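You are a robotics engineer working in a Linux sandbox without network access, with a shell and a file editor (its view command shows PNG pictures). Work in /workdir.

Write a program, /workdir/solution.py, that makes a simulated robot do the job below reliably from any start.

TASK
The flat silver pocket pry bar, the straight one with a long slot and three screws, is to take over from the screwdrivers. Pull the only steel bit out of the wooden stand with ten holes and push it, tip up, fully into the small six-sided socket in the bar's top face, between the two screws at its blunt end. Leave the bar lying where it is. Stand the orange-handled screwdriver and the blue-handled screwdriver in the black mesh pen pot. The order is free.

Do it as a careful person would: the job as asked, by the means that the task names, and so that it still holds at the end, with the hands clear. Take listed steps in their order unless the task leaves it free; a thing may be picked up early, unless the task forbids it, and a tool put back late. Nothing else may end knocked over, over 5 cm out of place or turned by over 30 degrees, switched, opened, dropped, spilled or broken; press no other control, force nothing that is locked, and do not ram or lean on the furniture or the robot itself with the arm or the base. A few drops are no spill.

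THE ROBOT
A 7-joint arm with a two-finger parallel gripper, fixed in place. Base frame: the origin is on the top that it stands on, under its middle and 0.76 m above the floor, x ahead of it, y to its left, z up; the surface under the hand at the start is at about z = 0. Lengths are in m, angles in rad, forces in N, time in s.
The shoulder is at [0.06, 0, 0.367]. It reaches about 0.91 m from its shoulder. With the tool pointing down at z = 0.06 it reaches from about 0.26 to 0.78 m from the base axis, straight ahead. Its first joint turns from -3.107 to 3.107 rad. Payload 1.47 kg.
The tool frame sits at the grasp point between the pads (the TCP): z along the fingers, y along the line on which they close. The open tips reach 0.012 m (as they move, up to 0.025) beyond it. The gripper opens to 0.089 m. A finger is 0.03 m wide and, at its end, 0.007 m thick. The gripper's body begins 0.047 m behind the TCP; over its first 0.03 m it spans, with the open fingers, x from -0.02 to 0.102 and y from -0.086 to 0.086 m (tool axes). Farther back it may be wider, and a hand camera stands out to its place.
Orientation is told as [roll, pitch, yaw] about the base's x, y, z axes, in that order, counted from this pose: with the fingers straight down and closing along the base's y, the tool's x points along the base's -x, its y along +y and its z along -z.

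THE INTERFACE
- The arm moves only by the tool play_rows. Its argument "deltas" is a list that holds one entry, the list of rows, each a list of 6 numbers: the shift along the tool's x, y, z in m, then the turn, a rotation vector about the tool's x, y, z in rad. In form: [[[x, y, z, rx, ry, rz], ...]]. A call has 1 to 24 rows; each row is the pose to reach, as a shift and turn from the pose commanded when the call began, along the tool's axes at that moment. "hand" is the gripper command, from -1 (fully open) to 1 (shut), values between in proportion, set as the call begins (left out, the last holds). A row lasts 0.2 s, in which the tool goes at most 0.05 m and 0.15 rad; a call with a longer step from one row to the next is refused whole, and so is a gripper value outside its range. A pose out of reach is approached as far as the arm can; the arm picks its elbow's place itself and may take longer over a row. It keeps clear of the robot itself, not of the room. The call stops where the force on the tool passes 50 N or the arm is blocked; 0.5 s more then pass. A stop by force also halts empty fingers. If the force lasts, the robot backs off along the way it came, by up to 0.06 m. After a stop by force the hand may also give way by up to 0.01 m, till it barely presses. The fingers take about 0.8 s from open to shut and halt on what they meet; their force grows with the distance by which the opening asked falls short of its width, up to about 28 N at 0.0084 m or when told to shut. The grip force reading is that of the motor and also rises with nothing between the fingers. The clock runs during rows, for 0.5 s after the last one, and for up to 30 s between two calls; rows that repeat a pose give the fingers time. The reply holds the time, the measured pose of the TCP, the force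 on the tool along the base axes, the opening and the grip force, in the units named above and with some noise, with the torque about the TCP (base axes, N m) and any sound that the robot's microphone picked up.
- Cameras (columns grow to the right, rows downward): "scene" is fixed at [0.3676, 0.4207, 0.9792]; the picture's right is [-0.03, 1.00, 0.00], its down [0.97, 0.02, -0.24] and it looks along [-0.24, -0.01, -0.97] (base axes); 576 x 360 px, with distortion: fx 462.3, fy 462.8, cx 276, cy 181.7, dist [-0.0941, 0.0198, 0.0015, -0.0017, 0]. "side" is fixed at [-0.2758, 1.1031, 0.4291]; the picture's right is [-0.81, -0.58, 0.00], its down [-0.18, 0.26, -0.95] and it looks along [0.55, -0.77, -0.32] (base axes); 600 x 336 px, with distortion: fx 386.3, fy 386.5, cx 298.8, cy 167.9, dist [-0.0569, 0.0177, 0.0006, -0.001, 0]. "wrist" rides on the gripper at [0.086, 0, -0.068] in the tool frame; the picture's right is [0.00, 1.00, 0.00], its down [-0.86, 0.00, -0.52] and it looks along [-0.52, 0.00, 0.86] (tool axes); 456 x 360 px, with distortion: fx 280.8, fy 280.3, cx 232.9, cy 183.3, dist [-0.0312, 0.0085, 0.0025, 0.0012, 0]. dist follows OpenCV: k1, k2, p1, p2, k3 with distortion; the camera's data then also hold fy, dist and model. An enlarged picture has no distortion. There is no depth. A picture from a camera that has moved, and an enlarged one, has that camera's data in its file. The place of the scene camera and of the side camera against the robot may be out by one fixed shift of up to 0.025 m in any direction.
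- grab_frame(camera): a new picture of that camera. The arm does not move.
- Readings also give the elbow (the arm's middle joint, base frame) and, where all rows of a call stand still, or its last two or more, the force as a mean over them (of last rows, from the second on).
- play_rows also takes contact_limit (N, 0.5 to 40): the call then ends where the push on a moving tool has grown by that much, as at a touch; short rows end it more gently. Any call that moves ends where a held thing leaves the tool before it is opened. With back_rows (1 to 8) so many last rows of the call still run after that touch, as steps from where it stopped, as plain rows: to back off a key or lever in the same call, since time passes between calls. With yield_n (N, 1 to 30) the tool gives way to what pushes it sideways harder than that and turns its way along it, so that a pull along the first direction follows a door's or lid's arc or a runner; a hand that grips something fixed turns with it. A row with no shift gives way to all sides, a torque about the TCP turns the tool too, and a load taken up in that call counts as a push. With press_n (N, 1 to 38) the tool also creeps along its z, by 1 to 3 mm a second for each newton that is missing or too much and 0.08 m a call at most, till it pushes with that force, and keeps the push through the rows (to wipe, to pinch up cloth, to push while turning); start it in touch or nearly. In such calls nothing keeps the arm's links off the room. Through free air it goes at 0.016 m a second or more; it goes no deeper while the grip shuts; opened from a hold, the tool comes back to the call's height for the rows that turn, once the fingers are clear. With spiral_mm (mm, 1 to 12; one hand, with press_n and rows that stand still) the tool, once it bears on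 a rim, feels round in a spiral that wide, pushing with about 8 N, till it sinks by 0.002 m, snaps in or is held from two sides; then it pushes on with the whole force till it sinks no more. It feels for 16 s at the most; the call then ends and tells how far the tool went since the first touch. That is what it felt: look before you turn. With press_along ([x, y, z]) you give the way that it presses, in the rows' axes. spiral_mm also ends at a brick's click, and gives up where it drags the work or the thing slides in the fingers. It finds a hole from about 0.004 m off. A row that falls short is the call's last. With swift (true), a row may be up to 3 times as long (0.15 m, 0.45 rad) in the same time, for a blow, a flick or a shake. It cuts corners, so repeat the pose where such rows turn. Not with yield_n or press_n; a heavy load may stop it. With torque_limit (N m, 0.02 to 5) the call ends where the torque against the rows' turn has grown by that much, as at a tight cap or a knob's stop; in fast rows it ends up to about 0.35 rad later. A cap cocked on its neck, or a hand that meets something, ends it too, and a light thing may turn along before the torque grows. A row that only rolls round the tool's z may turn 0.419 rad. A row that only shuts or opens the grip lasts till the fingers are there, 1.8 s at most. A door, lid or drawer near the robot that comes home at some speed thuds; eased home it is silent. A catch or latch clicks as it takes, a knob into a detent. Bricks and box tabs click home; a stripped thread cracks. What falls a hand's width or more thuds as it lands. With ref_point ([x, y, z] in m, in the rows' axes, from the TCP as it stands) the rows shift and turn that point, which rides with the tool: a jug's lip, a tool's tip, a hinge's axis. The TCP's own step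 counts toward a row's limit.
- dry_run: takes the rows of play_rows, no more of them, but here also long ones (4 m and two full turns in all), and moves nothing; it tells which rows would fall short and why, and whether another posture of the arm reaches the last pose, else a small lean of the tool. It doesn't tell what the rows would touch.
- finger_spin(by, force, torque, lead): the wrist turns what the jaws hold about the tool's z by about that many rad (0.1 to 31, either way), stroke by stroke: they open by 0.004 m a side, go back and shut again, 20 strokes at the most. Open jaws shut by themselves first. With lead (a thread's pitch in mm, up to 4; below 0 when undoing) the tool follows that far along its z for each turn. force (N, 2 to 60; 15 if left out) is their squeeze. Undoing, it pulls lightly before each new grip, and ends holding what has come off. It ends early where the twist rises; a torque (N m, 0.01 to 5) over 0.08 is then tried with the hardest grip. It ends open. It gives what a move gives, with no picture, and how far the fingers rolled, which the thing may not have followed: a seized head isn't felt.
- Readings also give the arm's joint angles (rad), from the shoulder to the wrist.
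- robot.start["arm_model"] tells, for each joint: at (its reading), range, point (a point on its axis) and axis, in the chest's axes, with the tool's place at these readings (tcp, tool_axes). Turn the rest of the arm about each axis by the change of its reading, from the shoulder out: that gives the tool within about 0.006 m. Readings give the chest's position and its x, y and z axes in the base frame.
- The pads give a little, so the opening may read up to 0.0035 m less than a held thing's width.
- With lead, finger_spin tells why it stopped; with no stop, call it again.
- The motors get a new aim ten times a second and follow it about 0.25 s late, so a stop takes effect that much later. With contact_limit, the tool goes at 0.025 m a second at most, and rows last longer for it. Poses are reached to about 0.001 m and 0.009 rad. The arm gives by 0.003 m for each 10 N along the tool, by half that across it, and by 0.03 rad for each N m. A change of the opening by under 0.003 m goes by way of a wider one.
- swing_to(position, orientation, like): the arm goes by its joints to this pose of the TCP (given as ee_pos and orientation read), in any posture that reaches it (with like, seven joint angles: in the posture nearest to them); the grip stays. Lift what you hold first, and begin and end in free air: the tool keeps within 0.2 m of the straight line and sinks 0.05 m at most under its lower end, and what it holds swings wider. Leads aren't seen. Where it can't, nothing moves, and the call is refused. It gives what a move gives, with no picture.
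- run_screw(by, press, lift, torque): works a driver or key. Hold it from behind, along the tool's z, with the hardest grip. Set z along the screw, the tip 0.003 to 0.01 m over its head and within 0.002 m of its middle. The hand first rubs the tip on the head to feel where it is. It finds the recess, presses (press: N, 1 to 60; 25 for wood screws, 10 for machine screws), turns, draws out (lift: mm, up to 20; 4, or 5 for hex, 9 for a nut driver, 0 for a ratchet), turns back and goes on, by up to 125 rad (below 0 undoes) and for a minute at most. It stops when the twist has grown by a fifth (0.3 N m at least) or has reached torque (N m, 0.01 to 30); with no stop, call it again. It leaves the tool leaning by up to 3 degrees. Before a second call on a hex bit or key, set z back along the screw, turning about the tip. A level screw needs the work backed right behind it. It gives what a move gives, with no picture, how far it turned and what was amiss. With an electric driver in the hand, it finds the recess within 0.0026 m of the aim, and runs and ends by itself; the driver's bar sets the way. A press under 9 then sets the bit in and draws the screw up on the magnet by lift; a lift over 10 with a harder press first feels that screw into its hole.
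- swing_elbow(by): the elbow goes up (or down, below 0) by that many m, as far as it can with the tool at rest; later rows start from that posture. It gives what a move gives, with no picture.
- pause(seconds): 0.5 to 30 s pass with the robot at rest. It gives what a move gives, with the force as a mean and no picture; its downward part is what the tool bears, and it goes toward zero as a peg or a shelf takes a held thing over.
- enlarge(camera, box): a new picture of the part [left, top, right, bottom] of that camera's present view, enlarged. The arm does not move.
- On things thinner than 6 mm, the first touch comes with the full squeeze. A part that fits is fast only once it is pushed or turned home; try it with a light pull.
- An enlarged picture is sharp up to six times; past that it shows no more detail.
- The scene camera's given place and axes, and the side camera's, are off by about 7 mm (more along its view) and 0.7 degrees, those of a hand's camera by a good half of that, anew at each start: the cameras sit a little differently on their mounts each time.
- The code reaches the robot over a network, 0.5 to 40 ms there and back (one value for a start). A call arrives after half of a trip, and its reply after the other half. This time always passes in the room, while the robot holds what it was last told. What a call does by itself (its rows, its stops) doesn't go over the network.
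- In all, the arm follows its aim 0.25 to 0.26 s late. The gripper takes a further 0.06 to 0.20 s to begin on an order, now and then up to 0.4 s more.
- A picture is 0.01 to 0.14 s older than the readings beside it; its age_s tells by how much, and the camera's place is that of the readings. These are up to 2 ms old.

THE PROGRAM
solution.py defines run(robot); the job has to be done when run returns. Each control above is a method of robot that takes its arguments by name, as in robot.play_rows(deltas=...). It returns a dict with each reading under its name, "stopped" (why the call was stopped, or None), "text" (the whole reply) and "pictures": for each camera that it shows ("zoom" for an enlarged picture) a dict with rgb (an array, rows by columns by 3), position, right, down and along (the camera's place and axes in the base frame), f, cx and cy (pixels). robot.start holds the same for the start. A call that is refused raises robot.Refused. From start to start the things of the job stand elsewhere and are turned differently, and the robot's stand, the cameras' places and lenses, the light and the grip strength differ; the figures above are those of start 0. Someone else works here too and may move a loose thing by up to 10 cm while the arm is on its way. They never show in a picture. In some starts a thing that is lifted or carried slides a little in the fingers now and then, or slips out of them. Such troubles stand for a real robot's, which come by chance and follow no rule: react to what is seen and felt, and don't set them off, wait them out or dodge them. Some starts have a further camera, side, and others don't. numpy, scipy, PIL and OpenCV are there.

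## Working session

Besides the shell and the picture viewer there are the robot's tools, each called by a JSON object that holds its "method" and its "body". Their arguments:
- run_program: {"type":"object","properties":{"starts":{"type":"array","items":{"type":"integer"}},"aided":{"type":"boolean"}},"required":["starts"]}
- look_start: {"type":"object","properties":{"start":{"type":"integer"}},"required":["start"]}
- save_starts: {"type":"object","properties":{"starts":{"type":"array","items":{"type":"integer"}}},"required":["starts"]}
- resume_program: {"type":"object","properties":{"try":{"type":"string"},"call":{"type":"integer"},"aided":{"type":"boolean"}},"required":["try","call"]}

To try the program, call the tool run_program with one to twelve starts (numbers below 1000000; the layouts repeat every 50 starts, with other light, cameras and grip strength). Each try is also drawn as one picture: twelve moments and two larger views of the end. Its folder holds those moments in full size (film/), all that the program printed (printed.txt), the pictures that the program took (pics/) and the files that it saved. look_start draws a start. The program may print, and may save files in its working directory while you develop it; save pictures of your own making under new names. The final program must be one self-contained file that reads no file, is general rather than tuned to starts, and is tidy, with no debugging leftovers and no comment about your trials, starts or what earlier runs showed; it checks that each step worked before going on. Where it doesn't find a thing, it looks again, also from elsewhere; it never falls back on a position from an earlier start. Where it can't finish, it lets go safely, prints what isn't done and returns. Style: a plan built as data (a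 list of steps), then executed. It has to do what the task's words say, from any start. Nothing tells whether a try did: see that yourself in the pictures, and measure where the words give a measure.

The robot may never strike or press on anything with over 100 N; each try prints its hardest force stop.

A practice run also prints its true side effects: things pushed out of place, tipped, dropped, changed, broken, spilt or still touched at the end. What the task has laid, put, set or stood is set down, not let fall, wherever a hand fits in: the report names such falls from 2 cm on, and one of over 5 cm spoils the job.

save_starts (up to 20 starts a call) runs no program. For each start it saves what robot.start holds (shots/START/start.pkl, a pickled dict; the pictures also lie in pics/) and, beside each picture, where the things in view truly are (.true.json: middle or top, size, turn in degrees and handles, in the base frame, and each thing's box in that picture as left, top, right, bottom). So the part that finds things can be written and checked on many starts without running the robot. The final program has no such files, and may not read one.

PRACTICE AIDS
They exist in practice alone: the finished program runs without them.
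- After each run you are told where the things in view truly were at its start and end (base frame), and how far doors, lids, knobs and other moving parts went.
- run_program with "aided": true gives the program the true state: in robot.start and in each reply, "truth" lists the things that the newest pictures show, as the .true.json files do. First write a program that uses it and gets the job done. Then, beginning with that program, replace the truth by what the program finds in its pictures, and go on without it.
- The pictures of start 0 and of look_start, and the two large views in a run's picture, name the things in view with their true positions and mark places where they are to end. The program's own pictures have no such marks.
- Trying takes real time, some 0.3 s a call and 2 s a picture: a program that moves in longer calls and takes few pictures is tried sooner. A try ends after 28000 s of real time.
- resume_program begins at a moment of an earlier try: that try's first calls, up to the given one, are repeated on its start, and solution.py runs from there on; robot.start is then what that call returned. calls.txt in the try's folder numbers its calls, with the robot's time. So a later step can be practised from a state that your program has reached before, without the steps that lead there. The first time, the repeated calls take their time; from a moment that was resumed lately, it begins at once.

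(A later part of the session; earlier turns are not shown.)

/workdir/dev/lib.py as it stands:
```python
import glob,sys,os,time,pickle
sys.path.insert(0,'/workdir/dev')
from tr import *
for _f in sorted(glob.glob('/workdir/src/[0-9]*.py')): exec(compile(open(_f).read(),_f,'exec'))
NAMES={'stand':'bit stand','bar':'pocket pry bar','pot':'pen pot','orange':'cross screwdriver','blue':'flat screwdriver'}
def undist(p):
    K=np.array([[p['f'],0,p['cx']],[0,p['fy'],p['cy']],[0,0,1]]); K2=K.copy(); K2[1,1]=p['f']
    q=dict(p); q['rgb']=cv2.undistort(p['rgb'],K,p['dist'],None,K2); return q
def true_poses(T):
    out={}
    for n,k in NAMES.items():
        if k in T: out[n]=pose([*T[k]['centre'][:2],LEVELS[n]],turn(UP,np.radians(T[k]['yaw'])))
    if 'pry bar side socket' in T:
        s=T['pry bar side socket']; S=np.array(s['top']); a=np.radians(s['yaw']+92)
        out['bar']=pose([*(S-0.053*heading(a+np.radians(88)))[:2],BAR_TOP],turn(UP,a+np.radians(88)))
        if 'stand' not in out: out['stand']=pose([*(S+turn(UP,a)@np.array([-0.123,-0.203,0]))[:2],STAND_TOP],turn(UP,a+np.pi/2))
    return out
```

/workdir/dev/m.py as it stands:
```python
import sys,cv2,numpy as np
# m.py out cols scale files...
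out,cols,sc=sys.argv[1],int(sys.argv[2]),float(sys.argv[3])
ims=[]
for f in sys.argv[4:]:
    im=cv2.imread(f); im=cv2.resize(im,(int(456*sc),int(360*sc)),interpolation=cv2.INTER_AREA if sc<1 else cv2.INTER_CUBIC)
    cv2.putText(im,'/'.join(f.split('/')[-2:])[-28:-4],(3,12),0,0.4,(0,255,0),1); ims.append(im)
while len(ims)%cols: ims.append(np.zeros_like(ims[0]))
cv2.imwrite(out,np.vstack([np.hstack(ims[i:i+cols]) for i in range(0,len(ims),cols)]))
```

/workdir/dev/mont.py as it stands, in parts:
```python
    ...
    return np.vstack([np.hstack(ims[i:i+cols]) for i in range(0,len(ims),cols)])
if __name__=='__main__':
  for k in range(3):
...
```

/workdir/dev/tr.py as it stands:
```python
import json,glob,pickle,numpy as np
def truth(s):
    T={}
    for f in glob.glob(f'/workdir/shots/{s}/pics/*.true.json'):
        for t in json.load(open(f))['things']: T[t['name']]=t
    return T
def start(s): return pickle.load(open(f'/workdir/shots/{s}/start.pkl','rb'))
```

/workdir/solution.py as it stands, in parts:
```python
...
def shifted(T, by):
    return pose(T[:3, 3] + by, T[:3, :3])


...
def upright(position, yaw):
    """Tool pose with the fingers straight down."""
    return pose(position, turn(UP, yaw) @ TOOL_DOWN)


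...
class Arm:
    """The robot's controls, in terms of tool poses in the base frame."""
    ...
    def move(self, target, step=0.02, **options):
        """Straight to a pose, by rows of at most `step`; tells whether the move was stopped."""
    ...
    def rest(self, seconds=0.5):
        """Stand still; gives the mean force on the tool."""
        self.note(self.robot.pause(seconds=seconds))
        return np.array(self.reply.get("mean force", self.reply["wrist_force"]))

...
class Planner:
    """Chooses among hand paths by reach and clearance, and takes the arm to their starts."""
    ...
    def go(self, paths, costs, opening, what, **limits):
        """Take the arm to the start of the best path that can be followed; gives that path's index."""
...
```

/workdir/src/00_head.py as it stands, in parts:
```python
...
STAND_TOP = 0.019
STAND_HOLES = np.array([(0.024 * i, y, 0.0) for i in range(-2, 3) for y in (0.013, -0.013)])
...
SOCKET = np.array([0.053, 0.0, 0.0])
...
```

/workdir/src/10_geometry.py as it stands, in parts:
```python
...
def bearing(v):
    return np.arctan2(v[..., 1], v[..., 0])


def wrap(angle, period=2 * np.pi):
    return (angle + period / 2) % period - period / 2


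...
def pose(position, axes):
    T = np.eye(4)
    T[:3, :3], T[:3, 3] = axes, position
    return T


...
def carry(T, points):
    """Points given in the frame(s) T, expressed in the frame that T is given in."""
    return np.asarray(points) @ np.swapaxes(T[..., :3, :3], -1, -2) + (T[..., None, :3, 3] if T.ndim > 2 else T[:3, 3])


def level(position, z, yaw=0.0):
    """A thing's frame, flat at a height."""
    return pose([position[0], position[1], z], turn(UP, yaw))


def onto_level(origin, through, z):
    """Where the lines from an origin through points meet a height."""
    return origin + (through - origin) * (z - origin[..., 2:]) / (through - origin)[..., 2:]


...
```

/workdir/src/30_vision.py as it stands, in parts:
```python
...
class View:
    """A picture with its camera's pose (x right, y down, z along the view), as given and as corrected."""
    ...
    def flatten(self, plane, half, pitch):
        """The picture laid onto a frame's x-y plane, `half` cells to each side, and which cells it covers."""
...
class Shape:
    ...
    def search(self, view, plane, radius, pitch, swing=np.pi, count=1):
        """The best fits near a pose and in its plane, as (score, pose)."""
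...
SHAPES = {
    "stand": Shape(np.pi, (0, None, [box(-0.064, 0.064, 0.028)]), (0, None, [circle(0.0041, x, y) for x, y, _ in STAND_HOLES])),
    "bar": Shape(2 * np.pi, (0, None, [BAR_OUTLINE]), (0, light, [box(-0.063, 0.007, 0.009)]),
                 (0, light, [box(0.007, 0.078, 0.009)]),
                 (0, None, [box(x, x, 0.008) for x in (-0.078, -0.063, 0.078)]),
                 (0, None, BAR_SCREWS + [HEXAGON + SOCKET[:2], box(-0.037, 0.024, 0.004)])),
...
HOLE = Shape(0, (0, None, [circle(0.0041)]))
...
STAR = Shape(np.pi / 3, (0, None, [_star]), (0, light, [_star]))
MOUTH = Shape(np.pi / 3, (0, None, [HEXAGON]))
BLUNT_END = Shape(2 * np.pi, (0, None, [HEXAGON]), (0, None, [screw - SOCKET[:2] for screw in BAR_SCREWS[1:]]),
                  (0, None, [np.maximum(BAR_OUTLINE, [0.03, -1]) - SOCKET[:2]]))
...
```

```bash
cd /workdir; ls runs/010_start0 | head -50 | tr '\n' ' '; cut -c1-200 runs/010_start0/log.txt | grep -v swing_to; grep -v swing_to runs/010_start5/log.txt | cut -c1-200 | tail -12;  grep -v swing_to runs/010_start20/log.txt | cut -c1-200 | tail -6
```

```text
calls.txt film film.png log.txt pics printed.txt solution.py v001.png v002.png v003.png v004.png v005.png v006.png v007.png v008.png v009.png v010.png v011.png v012.png v013.png v014.png v015.png v016.png v017.png v018.png v019.png v020.png v021.png v022.png v023.png v024.png v025.png v026.png v027.png v028.png views.pkl    5s #1 S stand scene 1 r=0.44 p=0.002 | 0.78 [105.1, 398.3, 19.0] 90.1 err [11.1, -1.7] | 0.39 [105.8, 350.4, 19.0] 91.1 err [11.8, -49.6] | 0.35 [105.9, 446.1, 19.0] 88.6 err [11.9, 46.1]
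   7s #2 S stand scene 2 r=0.018 p=0.001 | 0.91 [106.7, 399.1, 19.0] 90.0 err [12.7, -0.9]
  17s #2 S bar scene 1 r=0.44 p=0.002 | 0.53 [226.7, 547.3, 9.5] 87.7 err [11.7, -2.7] | 0.32 [-107.8, 264.8, 9.5] 88.2 err [-322.8, -285.2] | 0.31 [255.7, -28.8, 9.5] -88.7 err [40.7, -578.8]
  21s #3 S bar scene 3 r=0.018 p=0.001 | 0.74 [227.6, 548.5, 9.5] 87.7 err [12.6, -1.5]
  21s #3 S bar scene 3 r=0.018 p=0.001 | 0.54 [227.6, 548.5, 9.5] -92.3 err [12.6, -1.5]
  21s #3 S pot scene 1 r=0.44 p=0.002 | 0.59 [317.4, 407.2, 98.0] 0.0 err [11.4, -3.8] | 0.22 [222.6, 909.6, 98.0] 0.0 err [-83.4, 498.6] | 0.22 [379.5, 454.1, 98.0] 0.0 err [73.5, 43.1]
  24s #4 S pot scene 4 r=0.018 p=0.001 | 0.65 [316.4, 408.0, 98.0] 0.0 err [10.4, -3.0]
  26s #4 S orange scene 1 r=0.44 p=0.002 | 0.68 [160.0, 635.0, 11.5] 81.3 err [11.0, -3.0] | 0.42 [150.8, 534.8, 11.5] -92.5 err [1.8, -103.2] | 0.25 [142.9, 578.2, 11.5] -112.7 err [-6.1, -59.8]
  29s #5 S orange scene 5 r=0.018 p=0.001 | 0.74 [161.1, 635.7, 11.5] 81.4 err [12.1, -2.3]
  31s #5 S blue scene 1 r=0.44 p=0.002 | 0.60 [328.6, 693.1, 11.5] 60.9 err [10.6, -2.9] | 0.40 [286.3, 601.1, 11.5] -112.3 err [-31.7, -94.9] | 0.28 [-180.0, 90.3, 11.5] -139.9 err [-498.0, -605.7]
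  34s #6 S blue scene 6 r=0.018 p=0.001 | 0.59 [330.1, 693.8, 11.5] 60.8 err [12.1, -2.2]
  36s #7 S stand wrist 7 r=0.04 p=0.0015 | 0.71 [94.0, 399.5, 19.0] 90.0 err [0.0, -0.5]
  37s #7 S bar wrist 7 r=0.04 p=0.0015 | 0.50 [216.0, 549.2, 9.5] 87.6 err [1.0, -0.8]
  37s #7 S pot wrist 7 r=0.04 p=0.0015 | 0.27 [306.7, 410.9, 98.0] 0.0 err [0.7, -0.1]
  37s #7 S pot wrist 7 r=0.13 p=0.002 | 0.27 [297.8, 409.6, 98.0] 0.0 err [-8.2, -1.4] | 0.17 [282.4, 406.3, 98.0] 0.0 err [-23.6, -4.7]
  38s #8 S pot wrist 8 r=0.018 p=0.001 | 0.34 [307.4, 410.6, 98.0] 0.0 err [1.4, -0.4]
  39s #8 S orange wrist 7 r=0.04 p=0.0015 | 0.22 [141.7, 643.7, 11.5] 87.7 err [-7.3, 5.7]
  39s #8 S orange wrist 7 r=0.13 p=0.002 | 0.40 [130.5, 527.7, 11.5] -98.8 err [-18.5, -110.3] | 0.36 [161.4, 624.3, 11.5] 65.7 err [12.4, -13.7]
  41s #9 S orange wrist 9 r=0.018 p=0.001 | 0.37 [126.8, 530.4, 11.5] -103.7 err [-22.2, -107.6]
  43s #10 S orange wrist 10 r=0.018 p=0.001 | 0.30 [166.7, 625.6, 11.5] 63.4 err [17.7, -12.4]
  45s #11 S stand wrist 11 r=0.018 p=0.001 | 0.78 [94.1, 399.7, 19.0] 90.2 err [0.1, -0.3]
  47s #12 S stand wrist 12 r=0.016 p=0.0007 | 0.70 [94.0, 399.7, 19.0] 90.3 err [-0.0, -0.3]
  50s #13 S stand wrist 13 r=0.016 p=0.0007 | 0.55 [94.6, 399.7, 19.0] 90.1 err [0.6, -0.3]
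  55s #14 S stand wrist 14 r=0.016 p=0.0007 | 0.58 [94.8, 400.4, 19.0] 90.1 err [0.8, 0.4]
  59s #15 S stand wrist 15 r=0.016 p=0.0007 | 0.60 [93.8, 400.8, 19.0] 90.1 err [-0.2, 0.8]
  61s #16 S stand wrist 16 r=0.016 p=0.0007 | 0.80 [94.3, 400.1, 19.0] 89.7 err [0.3, 0.1]
  61s #16 holes [0.68, 0.62, 0.65, 0.62, 0.54, 0.69, 0.78, 0.75, 0.8, 0.72] [[-47.7, 12.9], [-47.6, -12.8], [-23.9, 13.0], [-23.9, -12.9], [0.0, 12.8], [-0.1, -13.0], [23.9, 12.6], [23.9, -13.1], [47.
  61s #16 S STAR wrist 16 r=0.0012 p=0.0002 | 0.24 [82.1, 350.7, 35.0] 48.7
  61s #16 S STAR wrist 16 r=0.0012 p=0.0002 | 0.15 [105.2, 351.3, 35.0] 20.0
  61s #16 S STAR wrist 16 r=0.0012 p=0.0002 | 0.04 [80.5, 376.8, 35.0] 1.6
  61s #16 S STAR wrist 16 r=0.0012 p=0.0002 | 0.15 [106.6, 377.1, 35.0] 45.4
  61s #16 S STAR wrist 16 r=0.0012 p=0.0002 | 0.37 [81.6, 399.6, 35.0] 43.6
  61s #16 S STAR wrist 16 r=0.0012 p=0.0002 | 0.11 [108.6, 398.8, 35.0] -0.6
  61s #16 S STAR wrist 16 r=0.0012 p=0.0002 | 0.14 [81.1, 423.9, 35.0] 52.3
  61s #16 S STAR wrist 16 r=0.0012 p=0.0002 | 0.11 [107.0, 424.2, 35.0] 30.8
  61s #16 S STAR wrist 16 r=0.0012 p=0.0002 | 0.11 [82.8, 446.3, 35.0] 41.1
  61s #16 S STAR wrist 16 r=0.0012 p=0.0002 | 0.12 [107.9, 447.2, 35.0] 14.8
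  64s #17 S stand wrist 17 r=0.04 p=0.0015 | 0.72 [93.8, 402.6, 19.0] 89.7 err [-0.2, 2.6]
  64s #17 S bar wrist 17 r=0.04 p=0.0015 | 0.63 [215.3, 552.2, 9.5] 87.6 err [0.3, 2.2]
  64s #17 S pot wrist 17 r=0.04 p=0.0015 | 0.30 [301.3, 419.8, 98.0] 0.0 err [-4.7, 8.8]
  64s #17 S pot wrist 17 r=0.13 p=0.002 | 0.32 [300.7, 420.5, 98.0] 0.0 err [-5.3, 9.5] | 0.26 [261.8, 545.0, 98.0] 0.0 err [-44.2, 134.0]
  66s #18 S pot wrist 18 r=0.018 p=0.001 | 0.35 [303.6, 412.4, 98.0] 0.0 err [-2.4, 1.4]
  66s #18 S orange wrist 17 r=0.04 p=0.0015 | 0.56 [149.2, 639.8, 11.5] 81.3 err [0.2, 1.8]
  68s #19 S bar wrist 19 r=0.018 p=0.001 | 0.67 [215.2, 551.2, 9.5] 87.5 err [0.2, 1.2]
  69s #19 S bar wrist 19 r=0.018 p=0.001 | 0.52 [215.9, 565.9, 9.5] -92.5 err [0.9, 15.9]
  72s #20 S BLUNT_END wrist 20 r=0.005 p=0.0002 | 0.50 [217.3, 602.4, 9.5] 86.7
  72s #20 S MOUTH wrist 20 r=0.001 p=0.0001 | 0.44 [217.4, 602.6, 9.5] 87.7
  75s #21 S stand wrist 21 r=0.04 p=0.0015 | 0.43 [92.7, 401.7, 19.0] 89.2 err [-1.3, 1.7]
  75s #21 S stand wrist 21 r=0.13 p=0.002 | 0.43 [92.1, 401.7, 19.0] 88.7 err [-1.9, 1.7] | 0.40 [93.5, 449.6, 19.0] 88.7 err [-0.5, 49.6]
  77s #22 S stand wrist 22 r=0.018 p=0.001 | 0.49 [93.2, 401.6, 19.0] 90.1 err [-0.8, 1.6]
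  77s #22 S bar wrist 21 r=0.04 p=0.0015 | 0.60 [213.9, 551.5, 9.5] 87.4 err [-1.1, 1.5]
  77s #22 S orange wrist 21 r=0.04 p=0.0015 | 0.72 [147.7, 637.0, 11.5] 80.5 err [-1.3, -1.0]
  77s #22 S blue wrist 21 r=0.04 p=0.0015 | 0.51 [316.1, 696.6, 11.5] 57.0 err [-1.9, 0.6]
  79s #23 S orange wrist 23 r=0.018 p=0.001 | 0.64 [148.0, 637.9, 11.5] 81.0 err [-1.0, -0.1]
  82s #24 S bar wrist 24 r=0.04 p=0.0015 | 0.40 [216.9, 554.5, 9.5] 86.8 err [1.9, 4.5]
  83s #24 S bar wrist 24 r=0.13 p=0.002 | 0.43 [216.4, 554.9, 9.5] -92.6 err [1.4, 4.9] | 0.27 [138.5, 612.8, 9.5] 81.1 err [-76.5, 62.8]
  85s #25 S bar wrist 25 r=0.018 p=0.001 | 0.46 [215.0, 556.2, 9.5] -92.0 err [0.0, 6.2]
  85s #25 S bar wrist 25 r=0.018 p=0.001 | 0.48 [214.6, 541.5, 9.5] 88.5 err [-0.4, -8.5]
  86s #25 S orange wrist 24 r=0.04 p=0.0015 | 0.56 [148.8, 636.8, 11.5] 81.1 err [-0.2, -1.2]
  86s #25 S blue wrist 24 r=0.04 p=0.0015 | 0.62 [318.9, 696.2, 11.5] 59.8 err [0.9, 0.2]
  88s #26 S blue wrist 26 r=0.018 p=0.001 | 0.61 [317.2, 697.2, 11.5] 60.3 err [-0.8, 1.2]
  91s #27 S stand wrist 27 r=0.04 p=0.0015 | 0.67 [93.4, 402.2, 19.0] 89.9 err [-0.6, 2.2]
  91s #27 S bar wrist 27 r=0.04 p=0.0015 | 0.63 [215.9, 551.5, 9.5] 87.9 err [0.9, 1.5]
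  91s #27 S pot wrist 27 r=0.04 p=0.0015 | 0.54 [308.0, 414.2, 98.0] 0.0 err [2.0, 3.2]
  91s #27 S orange wrist 27 r=0.04 p=0.0015 | 0.45 [148.6, 642.6, 11.5] 80.3 err [-0.4, 4.6]
  93s #28 S pot wrist 28 r=0.018 p=0.001 | 0.63 [306.7, 413.1, 98.0] 0.0 err [0.7, 2.1]
  21s #3 S pot scene 1 r=0.44 p=0.002 | 0.33 [200.8, 656.6, 98.0] 0.0 err [-5.2, 9.6] | 0.20 [15.8, 258.9, 98.0] 0.0 err [-190.2, -388.1] | 0.20 [222.8, 618.8, 98.0] 0.0 err [16.8, -28.2]
  23s #4 S pot scene 4 r=0.018 p=0.001 | 0.42 [202.6, 655.8, 98.0] 0.0 err [-3.4, 8.8]
  25s #4 S orange scene 1 r=0.44 p=0.002 | 0.66 [295.4, 183.9, 11.5] 7.5 err [-5.6, 4.9] | 0.31 [556.9, 246.8, 11.5] 84.1 err [255.9, 67.8] | 0.30 [555.5, 145.1, 11.5] -86.2 err [254.5, -33.9]
  28s #5 S orange scene 5 r=0.018 p=0.001 | 0.63 [297.3, 184.3, 11.5] 7.7 err [-3.7, 5.3]
  31s #5 S blue scene 1 r=0.44 p=0.002 | 0.53 [232.4, 330.0, 11.5] -120.5 err [-3.6, 5.0] | 0.31 [263.3, 405.7, 11.5] 70.2 err [27.3, 80.7] | 0.29 [210.3, 291.4, 11.5] -119.2 err [-25.7, -33.6]
  34s #6 S blue scene 6 r=0.018 p=0.001 | 0.74 [232.8, 331.2, 11.5] -116.8 err [-3.2, 6.2]
  37s #7 S stand wrist 7 r=0.04 p=0.0015 | 0.72 [440.4, 548.4, 19.0] 90.1 err [-0.6, -1.6]
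  37s #7 S bar wrist 7 r=0.04 p=0.0015 | 0.50 [319.3, 414.6, 9.5] -92.6 err [-0.7, 14.6]
  39s #8 S stand wrist 8 r=0.018 p=0.001 | 0.81 [440.5, 548.1, 19.0] 90.1 err [-0.5, -1.9]
  41s #9 S stand wrist 9 r=0.016 p=0.0007 | 0.71 [440.7, 548.1, 19.0] 90.2 err [-0.3, -1.9]
  44s #10 S stand wrist 10 r=0.016 p=0.0007 | 0.44 [440.0, 548.7, 19.0] 90.0 err [-1.0, -1.3]
  44s #10 SNAG the stand is not where it was
  47s #9 S blue wrist 7 r=0.04 p=0.0015 | 0.05 [482.7, 17.2, 11.5] 43.4 err [-4.3, -22.8]
  48s #9 S blue wrist 7 r=0.13 p=0.002 | 0.16 [512.4, 127.6, 11.5] -27.7 err [25.4, 87.6] | 0.13 [432.1, 179.5, 11.5] 9.4 err [-54.9, 139.5]
  50s #10 S stand wrist 10 r=0.018 p=0.001 | 0.73 [309.4, 327.1, 19.0] 44.6 err [4.4, -3.9]
  52s #11 S stand wrist 11 r=0.016 p=0.0007 | 0.61 [309.4, 327.3, 19.0] 44.7 err [4.4, -3.7]
  55s #12 S stand wrist 12 r=0.016 p=0.0007 | 0.33 [309.6, 326.6, 19.0] 43.7 err [4.6, -4.4]
  55s #12 SNAG the stand is not where it was
```

```bash
cd /workdir; python3 dev/m.py dev/v.png 4 0.9 runs/010_start0/v0{07,12,13,14,15,17,20,28}.png runs/010_start5/v010.png runs/010_start20/v012.png runs/010_start6/v0{18,26}.png; grep -A3 '#12 S' runs/010_start0/log.txt | cut -c1-150; sed -n 8,22p runs/010_start0/calls.txt | cut -c1-200; ls runs/010_start0/pics | head -5; cat runs/010_start0/pics/$(ls runs/010_start0/pics | grep json | sed -n 20p) | head -c 1200
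```

```text
  47s #12 S stand wrist 12 r=0.016 p=0.0007 | 0.70 [94.0, 399.7, 19.0] 90.3 err [-0.0, -0.3]
  48s #12    swing_to {} t=20.7 [97.0, 401.8, 133.8] w=88.8 F [0.1, -0.4, -0.6] 
  50s #13 S stand wrist 13 r=0.016 p=0.0007 | 0.55 [94.6, 399.7, 19.0] 90.1 err [0.6, -0.3]
  52s #13    swing_to {} t=24.2 [94.6, 401.4, 133.8] w=88.8 F [0.1, -0.4, 0.1] 
8 16.2 s enlarge
9 16.7 s enlarge
10 17.6 s enlarge
11 18.0 s enlarge
12 18.4 s enlarge
13 18.6 s enlarge
14 20.7 s swing_to
15 20.7 s enlarge
16 24.2 s swing_to
17 27.3 s swing_to
18 27.3 s enlarge
19 30.9 s swing_to
20 31.0 s enlarge
21 31.4 s enlarge
22 33.2 s swing_to
000_scene.json
000_scene.png
000_side.json
000_side.png
000_wrist.json
{"position": [0.2211, 0.5761, 0.3093], "right": [0.9847, -0.1746, -0.003], "down": [-0.1703, -0.9639, 0.2051], "along": [-0.0387, -0.2014, -0.9787], "f": 272.5, "cx": 233.8, "cy": 184.5, "age_s": 0.04}
```

View /workdir/dev/v.png

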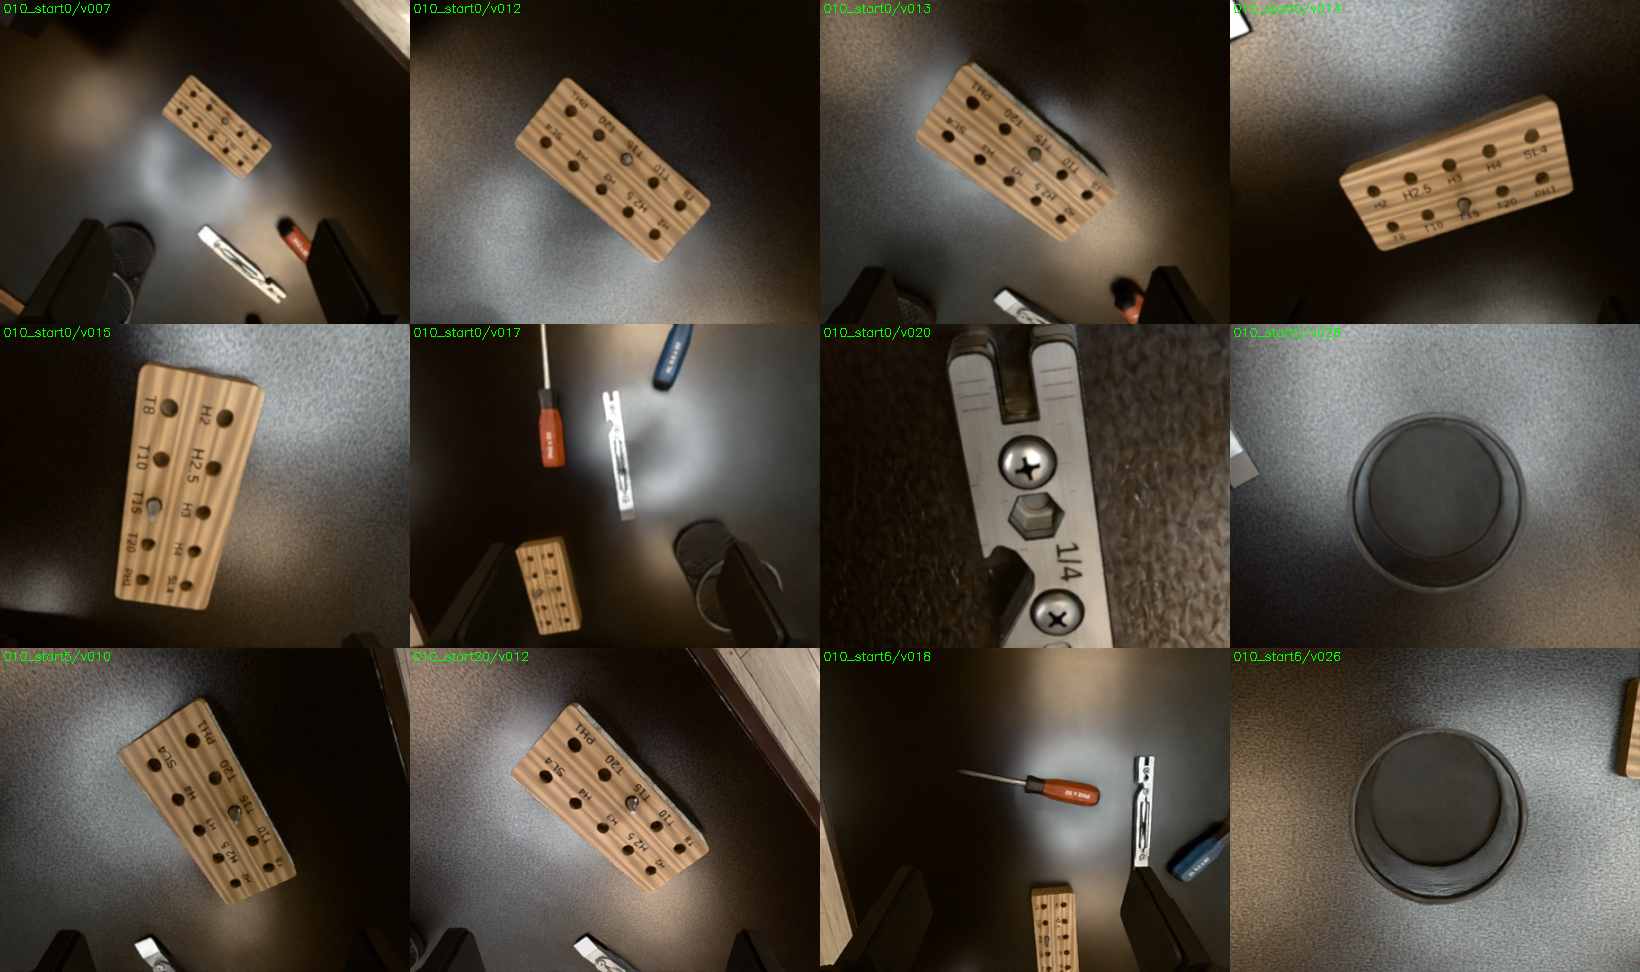

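```bash
cd /workdir/dev; cat >> lib.py <<'E'
def views(d):
    out={}
    for r in pickle.load(open(d+'/views.pkl','rb')):
        p=dict(r['pic'],rgb=cv2.imread(d+'/v%03d.png'%r['n'])[...,::-1]); v=View(p,r['correction']); v.r=r; v.pic=p; out[r['n']]=v
    return out
def mm(v,k=1): return np.round(np.asarray(v)*1000,k).tolist()
E
cat > t4.py <<'E'
from lib import *
for d in sys.argv[1:]:
    V=[v for v in views(d).values() if v.r['caller']=='holes'][:4]
    st=V[0].r['things']['stand']; S=[]
    for v in V:
        sc,F=SHAPES['stand'].search(v,st,0.016,0.001,0.06)[0]
        fits=[HOLE.search(v,level(h,STAND_TOP),0.003,0.0003)[0] for h in carry(F,STAND_HOLES)]
        S.append((v,np.array([f[0] for f in fits]),np.array([f[1][:3,3] for f in fits]))); print(round(sc,2),np.round(S[-1][1],2),v.pic['age_s'], mm((np.linalg.inv(v.r['tool'])@v.given)[:3,3]))
    given=np.array([v.given for v in V]); rays=np.array([carry(np.linalg.inv(v.camera),p) for v,_,p in S])
    ok=np.ones(10,bool); ok[4:6]=False
    for free in (0,1):
        def pl(x):
            C=given@pose(x[:3],Rotation.from_rotvec(x[3:6]).as_matrix()); return onto_level(C[:,None,:3,3],carry(C,rays),STAND_TOP+free*x[6])
        def mis(x):
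            p=pl(x); return np.r_[(p-p.mean(0))[:,ok,:2].ravel()/0.00015,x[:3]/0.004,x[3:6]/0.007,x[6]/0.01]
        f=least_squares(mis,np.zeros(7),loss='soft_l1',x_scale=0.004); p=pl(f.x)
        print(mm(f.x),'sd',mm(np.sqrt(np.diag(np.linalg.inv(f.jac.T@f.jac))),2),'rms %.2f'%np.sqrt(np.mean(f.fun**2)),'pitch',mm(np.linalg.norm(p.mean(0)[8:]-p.mean(0)[:2],axis=1)/4,2),mm(np.linalg.norm(p.mean(0)[::2]-p.mean(0)[1::2],axis=1),2),mm(p.mean((0,1))))
        for v,r in zip(V,p-p.mean(0)): print('   ',mm((r[ok]@v.r['tool'][:3,:3]).mean(0),2),mm(r[ok].std(0),2))
E
python3 t4.py ../runs/010_start0 ../runs/010_start6
```

```text
0.79 [0.71 0.68 0.74 0.66 0.58 0.67 0.68 0.67 0.7  0.69] 0.052 [86.3, -0.0, -68.0]
0.54 [0.67 0.64 0.66 0.64 0.59 0.64 0.66 0.63 0.63 0.58] 0.03 [85.7, -0.3, -67.4]
0.67 [0.72 0.76 0.72 0.77 0.5  0.77 0.71 0.74 0.66 0.73] 0.029 [87.3, -0.3, -67.3]
0.72 [0.69 0.62 0.68 0.65 0.51 0.74 0.79 0.72 0.85 0.79] 0.026 [86.4, 0.5, -67.5]
[0.6, -0.5, 4.9, -0.7, -1.6, 5.8, 0.0] sd [0.21, 0.2, 0.9, 0.9, 1.63, 6.75, 10.0] rms 0.47 pitch [23.92, 23.89] [26.03, 25.98, 25.81, 25.83, 26.06] [94.4, 400.2, 19.0]
    [0.0, 0.01, 0.0] [0.04, 0.04, 0.0]
    [-0.03, 0.03, -0.0] [0.05, 0.09, 0.0]
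    [0.05, 0.01, 0.0] [0.08, 0.09, 0.0]
    [-0.02, -0.04, -0.0] [0.03, 0.04, 0.0]
[0.6, -0.0, 4.5, 0.5, -1.5, 5.3, 0.4] sd [0.21, 1.06, 1.36, 2.86, 1.63, 6.72, 0.93] rms 0.46 pitch [23.93, 23.9] [26.04, 25.98, 25.82, 25.84, 26.07] [94.4, 400.2, 19.4]
    [-0.0, 0.01, -0.0] [0.04, 0.04, 0.0]
    [-0.03, 0.03, -0.0] [0.05, 0.09, 0.0]
    [0.04, 0.02, 0.0] [0.08, 0.1, 0.0]
    [-0.01, -0.04, 0.0] [0.03, 0.05, 0.0]
0.85 [0.84 0.86 0.86 0.84 0.63 0.82 0.83 0.81 0.83 0.83] 0.021 [87.1, 0.3, -66.9]
0.82 [0.84 0.87 0.82 0.86 0.45 0.86 0.78 0.84 0.76 0.78] 0.044 [87.4, -0.0, -67.9]
0.84 [0.72 0.76 0.81 0.83 0.47 0.86 0.85 0.84 0.9  0.9 ] 0.033 [86.3, 0.6, -67.5]
0.71 [0.84 0.88 0.85 0.84 0.52 0.87 0.91 0.81 0.9  0.84] 0.019 [86.5, -0.2, -67.4]
[1.7, -0.1, 2.0, 4.6, 1.3, -6.6, 0.0] sd [0.18, 0.27, 0.95, 1.11, 1.04, 6.23, 10.0] rms 0.64 pitch [23.98, 23.98] [25.95, 25.95, 25.95, 25.98, 26.08] [449.7, 208.5, 19.0]
    [-0.01, -0.0, -0.0] [0.05, 0.04, 0.0]
    [0.14, -0.02, 0.0] [0.07, 0.05, 0.0]
    [-0.08, -0.1, -0.0] [0.05, 0.05, 0.0]
    [-0.05, 0.12, 0.0] [0.04, 0.04, 0.0]
[1.7, -0.5, 2.3, 3.3, 1.5, -7.6, -0.5] sd [0.18, 1.14, 1.22, 3.09, 1.11, 6.73, 1.04] rms 0.63 pitch [23.99, 23.99] [25.96, 25.96, 25.96, 25.99, 26.1] [449.7, 208.5, 18.5]
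    [-0.01, -0.01, -0.0] [0.05, 0.04, 0.0]
    [0.13, -0.02, 0.0] [0.07, 0.05, 0.0]
    [-0.09, -0.1, -0.0] [0.06, 0.05, 0.0]
    [-0.04, 0.12, 0.0] [0.03, 0.04, 0.0]
```

```bash
cd /workdir/dev; python3 - <<'E'
from lib import *
for d in ['../runs/009_start4','../runs/009_start7']:
    for n in 'a0 b0 b1 b2 c0 c1 c2 c3 d'.split():
        r=pickle.load(open(f'{d}/{n}.pkl','rb')); v=View(r['pic']); M=np.linalg.inv(r['T'])@v.given
        print(n,mm(M[:3,3]),mm(Rotation.from_matrix(M[:3,:3]).as_rotvec()),end=' ; ')
    print()
for v in views('../runs/010_start0').values():
    if v.r['camera']=='wrist':
        M=np.linalg.inv(v.r['tool'])@v.given; print(v.r['n'],mm(M[:3,3]),mm(v.given[:3,3]),mm(Rotation.from_matrix(M[:3,:3]).as_rotvec()))
E
```

```text
a0 [86.5, 0.5, -67.4] [-424.2, -428.5, 1528.1] ; b0 [86.7, 0.3, -67.4] [-424.3, -427.9, 1527.7] ; b1 [87.0, 0.7, -67.6] [-424.6, -427.8, 1527.8] ; b2 [87.1, 0.3, -67.4] [-425.6, -426.6, 1528.2] ; c0 [87.0, 0.7, -67.5] [-424.3, -428.7, 1528.0] ; c1 [86.8, 0.7, -67.5] [-423.5, -427.9, 1527.8] ; c2 [86.8, 0.5, -67.7] [-424.2, -427.4, 1529.2] ; c3 [86.4, 0.7, -67.5] [-423.4, -427.3, 1528.9] ; d [86.4, 0.7, -67.5] [-423.2, -427.2, 1529.0] ; 
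a0 [86.8, -0.6, -67.4] [-425.0, -425.8, 1528.9] ; b0 [87.0, -0.3, -67.6] [-425.4, -425.5, 1529.0] ; b1 [86.9, -0.4, -67.5] [-425.1, -425.1, 1529.3] ; b2 [87.0, -0.2, -67.4] [-424.5, -426.5, 1528.2] ; c0 [87.1, -0.8, -67.8] [-424.9, -424.6, 1527.3] ; c1 [86.9, -0.4, -67.7] [-425.7, -425.5, 1528.4] ; c2 [86.9, -0.4, -67.7] [-424.5, -425.3, 1529.1] ; c3 [86.7, -0.3, -67.7] [-424.4, -425.9, 1528.3] ; d [86.8, -0.1, -67.8] [-424.2, -425.9, 1528.2] ; 
7 [86.1, -0.3, -68.1] [88.6, 382.2, 318.5] [-426.6, -423.7, 1528.7]
8 [86.3, -0.0, -68.0] [88.2, 382.3, 318.5] [-426.3, -424.3, 1528.4]
9 [86.3, -0.0, -68.0] [88.2, 382.3, 318.5] [-426.3, -424.4, 1528.7]
10 [86.3, -0.0, -68.0] [88.2, 382.3, 318.5] [-426.3, -424.4, 1528.7]
11 [86.3, -0.0, -68.0] [88.2, 382.3, 318.5] [-426.3, -424.4, 1528.7]
12 [86.3, -0.0, -68.0] [88.2, 382.3, 318.5] [-426.3, -424.4, 1528.7]
13 [85.7, -0.3, -67.4] [31.5, 346.8, 201.5] [-426.0, -423.0, 1529.4]
14 [87.3, -0.3, -67.3] [172.5, 371.2, 201.5] [-426.8, -428.8, 1526.5]
15 [86.4, 0.5, -67.5] [80.1, 480.8, 201.8] [-424.7, -425.7, 1528.9]
16 [86.4, 0.5, -67.5] [80.1, 480.8, 201.8] [-424.6, -426.0, 1530.1]
17 [86.7, 0.4, -67.7] [221.1, 576.1, 309.3] [-424.3, -424.5, 1529.1]
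18 [85.5, 0.0, -67.5] [220.6, 575.1, 308.8] [-425.6, -419.6, 1528.9]
19 [85.3, -0.1, -67.5] [220.4, 575.0, 308.7] [-425.9, -419.5, 1528.4]
20 [86.5, 0.4, -67.5] [230.7, 674.0, 163.6] [-424.0, -426.4, 1527.6]
21 [86.3, 0.3, -67.6] [152.5, 665.2, 311.2] [-424.7, -425.5, 1528.6]
22 [86.5, 0.7, -67.3] [152.9, 665.4, 311.0] [-425.0, -426.4, 1528.7]
23 [86.5, 0.8, -67.1] [153.0, 665.4, 310.8] [-425.2, -426.6, 1528.7]
24 [86.9, 0.8, -67.5] [329.9, 719.1, 310.9] [-425.7, -425.0, 1529.6]
25 [86.1, -0.3, -67.8] [328.6, 718.9, 311.0] [-428.1, -419.2, 1530.0]
26 [86.2, -0.2, -67.8] [328.7, 718.9, 311.0] [-428.2, -419.2, 1530.0]
27 [86.9, 0.3, -67.7] [316.2, 434.2, 397.4] [-424.4, -425.9, 1528.0]
28 [87.6, 0.2, -67.0] [316.6, 435.0, 397.0] [-427.6, -428.2, 1528.1]
```

```bash
cd /workdir; cat > dev/ex8.py <<'E'


def run(robot):
    arm = Arm(robot); P = Planner(arm, {})
    A = upright(np.array([0.25, 0.55, 0.2]), 0.8)
    P.go([[A]], [0], 0.08, 'x')
    def watch(tag, ref):
        out = [mm(arm.pose[:3, 3] - ref)]
        for s in (0.5, 0.5, 0.5, 1, 2):
            arm.rest(s); out.append(mm(arm.pose[:3, 3] - ref))
        print(tag, *out)
    watch('swing', A[:3, 3])
    for d in ([0, 0, -0.03], [0, 0, -0.015], [0.0005, 0, 0], [0.0005, 0, 0], [0, 0.0005, 0], [0, -0.001, 0], [0, 0, -0.002], [0, 0, -0.002], [0, 0, -0.002]):
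        B = shifted(arm.pose, np.array(d)); arm.move(B, 0.01); watch(mm(d), B[:3, 3])
E
cat src/[0-4]*.py dev/ex8.py dev/wrap.py > solution.py
```

```text
(no output)
```

{"method": "run_program", "body": {"starts": [0], "aided": true}}

```text
start 0: the program ran to its end; ended at 81 s after 60 calls; force stops 0; side effects: none; picture: runs/011_start0/film.png
truly, at the start (base frame, m): size fifteen star bit middle [0.081, 0.4, 0.023], turned 0.0 degrees; pry bar side socket top [0.217, 0.603, 0.003], turned -92.0 degrees; cross screwdriver middle [0.149, 0.638, 0.011], turned 81.0 degrees; pen pot middle [0.306, 0.411, 0.049], turned 83.0 degrees; flat screwdriver middle [0.318, 0.696, 0.011], turned 60.0 degrees; bit stand middle [0.094, 0.4, 0.01], turned -90.0 degrees; cross bit middle [0.214, 0.526, 0.006], turned -92.0 degrees; pry bar cover plate middle [0.216, 0.562, 0.008], turned -92.0 degrees; pocket pry bar middle [0.215, 0.55, 0.004], turned -92.0 degrees; flat bit middle [0.216, 0.561, 0.006], turned -92.0 degrees
truly, at the end (base frame, m): pry bar side socket top [0.217, 0.603, 0.003], turned -92.0 degrees; cross screwdriver middle [0.149, 0.638, 0.011], turned 81.0 degrees; pen pot middle [0.306, 0.411, 0.049], turned 83.0 degrees; flat screwdriver middle [0.318, 0.696, 0.011], turned 60.0 degrees; pry bar cover plate middle [0.216, 0.562, 0.008], turned -92.0 degrees; flat bit middle [0.216, 0.561, 0.006], turned -92.0 degrees; notch screw middle [0.217, 0.586, 0.007], turned -92.0 degrees; pocket pry bar middle [0.215, 0.55, 0.004], turned -92.0 degrees; cross bit middle [0.214, 0.526, 0.006], turned -92.0 degrees; tip-end screw middle [0.213, 0.501, 0.007], turned -92.0 degrees; socket-end screw middle [0.217, 0.611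, 0.007], turned -92.0 degrees; bit stand middle [0.094, 0.4, 0.01], turned -90.0 degrees; bunch of keys middle [0.504, 0.59, 0.003], turned -60.0 degrees; wristwatch middle [0.484, 0.41, 0.005], turned -93.0 degrees; wallet middle [0.534, 0.72, 0.009], turned -83.0 degrees; coin middle [0.589, 0.565, 0.001], turned -90.0 degrees
swing [0.1, 0.5, 0.0] [-0.2, 0.4, 0.3] [-0.2, 0.4, 0.3] [-0.2, 0.4, 0.2] [-0.2, 0.4, 0.2] [-0.2, 0.4, 0.3]
[0.0, 0.0, -30.0] [0.5, -0.8, -0.9] [0.4, -0.8, -0.6] [0.4, -0.8, -0.7] [0.4, -0.8, -0.7] [0.4, -0.8, -0.7] [0.4, -0.8, -0.7]
[0.0, 0.0, -15.0] [0.2, 0.3, -0.3] [0.2, 0.4, 0.1] [0.2, 0.4, -0.0] [0.2, 0.4, -0.0] [0.2, 0.4, -0.0] [0.2, 0.4, -0.0]
[0.5, 0.0, 0.0] [-0.5, 0.0, 0.0] [-0.5, 0.0, 0.0] [-0.5, 0.0, 0.0] [-0.5, 0.0, 0.0] [-0.5, 0.0, 0.0] [-0.5, 0.0, 0.0]
[0.5, 0.0, 0.0] [0.6, -0.1, -0.1] [0.5, -0.1, 0.0] [0.5, -0.1, 0.0] [0.5, -0.1, 0.0] [0.5, -0.1, 0.0] [0.5, -0.1, 0.0]
[0.0, 0.5, 0.0] [0.0, -0.5, 0.0] [0.0, -0.5, 0.0] [0.0, -0.5, 0.0] [0.0, -0.5, 0.0] [0.0, -0.5, 0.0] [0.0, -0.5, 0.0]
[0.0, -1.0, 0.0] [0.0, 1.0, 0.0] [0.0, 1.0, 0.0] [0.0, 1.0, 0.0] [0.0, 1.0, 0.0] [0.0, 1.0, 0.0] [0.0, 1.0, 0.0]
[0.0, 0.0, -2.0] [-0.1, -0.1, -0.2] [-0.1, 0.0, 0.2] [-0.1, 0.0, 0.1] [-0.1, 0.0, 0.1] [-0.1, 0.0, 0.1] [-0.1, 0.0, 0.1]
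[0.0, 0.0, -2.0] [0.1, -1.2, -0.2] [0.0, -1.2, -0.2] [0.0, -1.2, -0.2] [0.0, -1.2, -0.2] [0.0, -1.2, -0.2] [0.0, -1.2, -0.2]
[0.0, 0.0, -2.0] [0.1, 0.3, 0.7] [0.1, 0.4, 0.8] [0.1, 0.4, 0.8] [0.1, 0.4, 0.8] [0.1, 0.4, 0.8] [0.1, 0.4, 0.8]
real 30s, 0 pictures
```

```bash
cd /workdir/dev; cat > t5.py <<'E'
from lib import *
def draw(v,F,half,pitch,polys,col=(0,255,0)):
    im=np.clip(v.flatten(F,half,pitch)[0][...,::-1],0,255).astype(np.uint8).copy()
    for p in polys: cv2.polylines(im,[np.rint((p/pitch+half)*16).astype(np.int32)],True,col,1,cv2.LINE_AA,4)
    return im
if __name__=='__main__':
  rows=[]
  for n in ('a0','b1','c0'):
    row=[]
    for d in ['008_start0','008_start2','009_start4','009_start6','009_start7','009_start9']:
        r=pickle.load(open(f'../runs/{d}/{n}.pkl','rb')); v=View(r['pic']); T=r['T']
        z=T[2,3]-0.035 if n=='a0' else 0.0095
        F=T@pose([0,0,z],np.diag([1,-1,-1.]))
        s,G=STAR.search(v,F,0.007,0.0001)[0]; im=draw(v,G,110,0.00004,STAR.marks[0][2])
        cv2.putText(im,'%.2f %s %.0f'%(s,mm((np.linalg.inv(F)@G)[:2,3]),np.degrees(wrap(bearing((np.linalg.inv(F)@G)[:3,0]),np.pi/3))),(2,12),0,0.45,(0,255,0),1); row.append(im)
    rows.append(np.hstack(row))
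  r2=[]
  for d in ('010_start0','010_start6'):
    v=[v for v in views('../runs/'+d).values() if v.r['caller']=='run'][0]
    s,G=BLUNT_END.search(v,v.r['things']['bar']@pose(SOCKET,np.eye(3)),0.005,0.0002,0.05)[0]; s,H=MOUTH.search(v,G,0.001,0.0001,0.02)[0]
    r2.append(draw(v,H,331,0.00008,[p for m in BLUNT_END.marks for p in m[2]])[171:491])
  cv2.imwrite('v.png',np.vstack(rows+[np.hstack(r2)]))
E
python3 t5.py
```

```text
(no output)
```

View /workdir/dev/v.png

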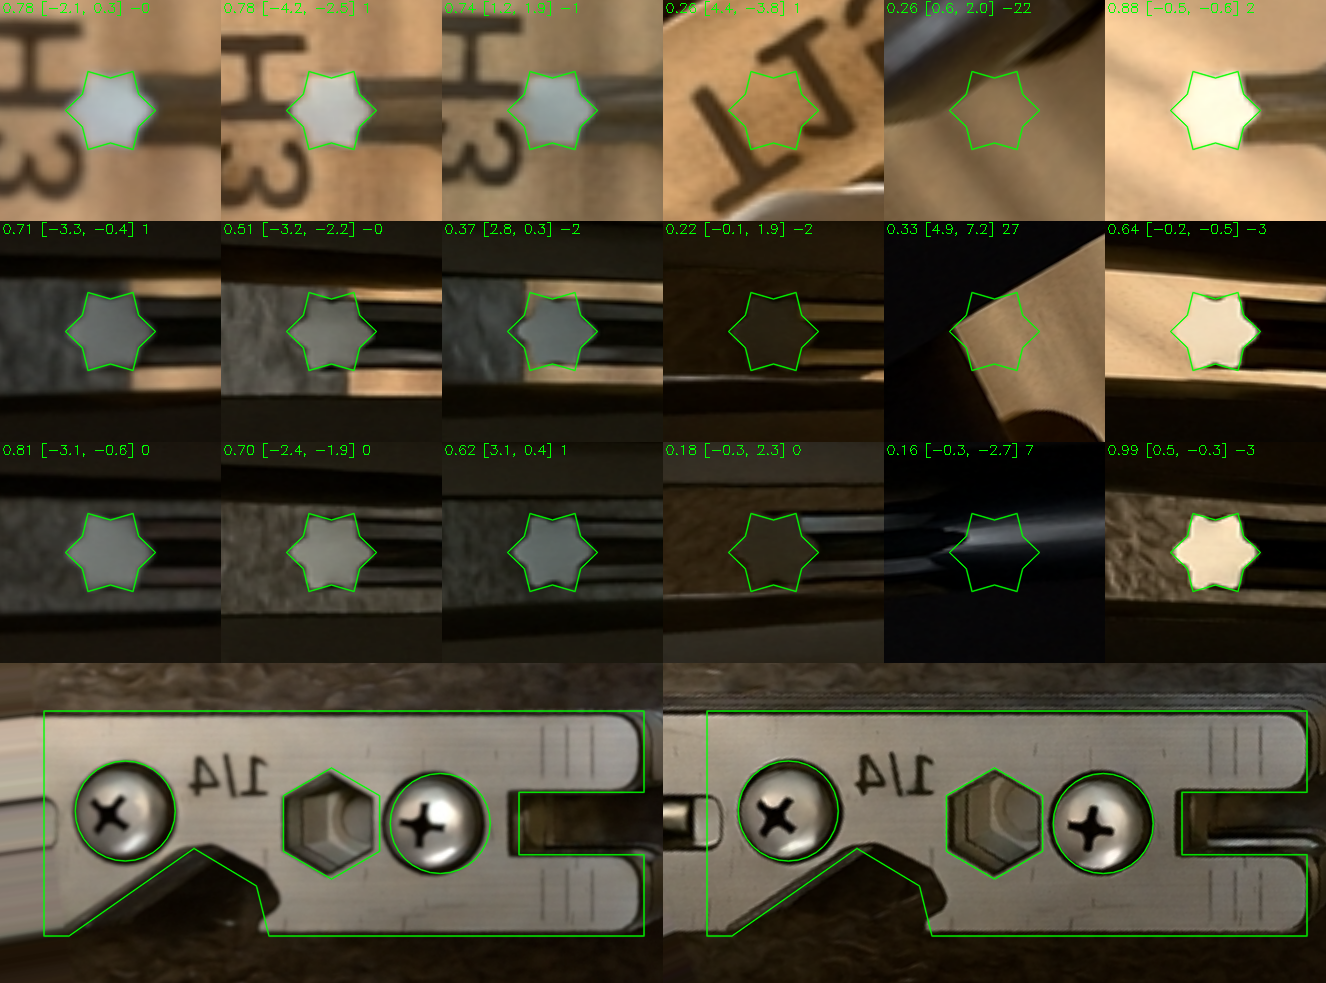

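```bash
cd /workdir/dev; python3 - <<'E'
from lib import *
rows=[]
for n in ('b1','c0'):
    row=[]
    for d in ['008_start0','008_start1','008_start2','008_start3','009_start4','009_start5','009_start6','009_start7','009_start8','009_start9']:
        r=pickle.load(open(f'../runs/{d}/{n}.pkl','rb')) if os.path.exists(f'../runs/{d}/{n}.pkl') else r
        im=r['pic']['rgb'][40:350,185:270,::-1]; im=(255*(im/255.)**0.6).astype(np.uint8)
        row.append(cv2.resize(im,None,fx=1.8,fy=1.8,interpolation=cv2.INTER_CUBIC))
    rows.append(np.hstack(row))
cv2.imwrite('v.png',np.vstack(rows))
E
```

```text
(no output)
```

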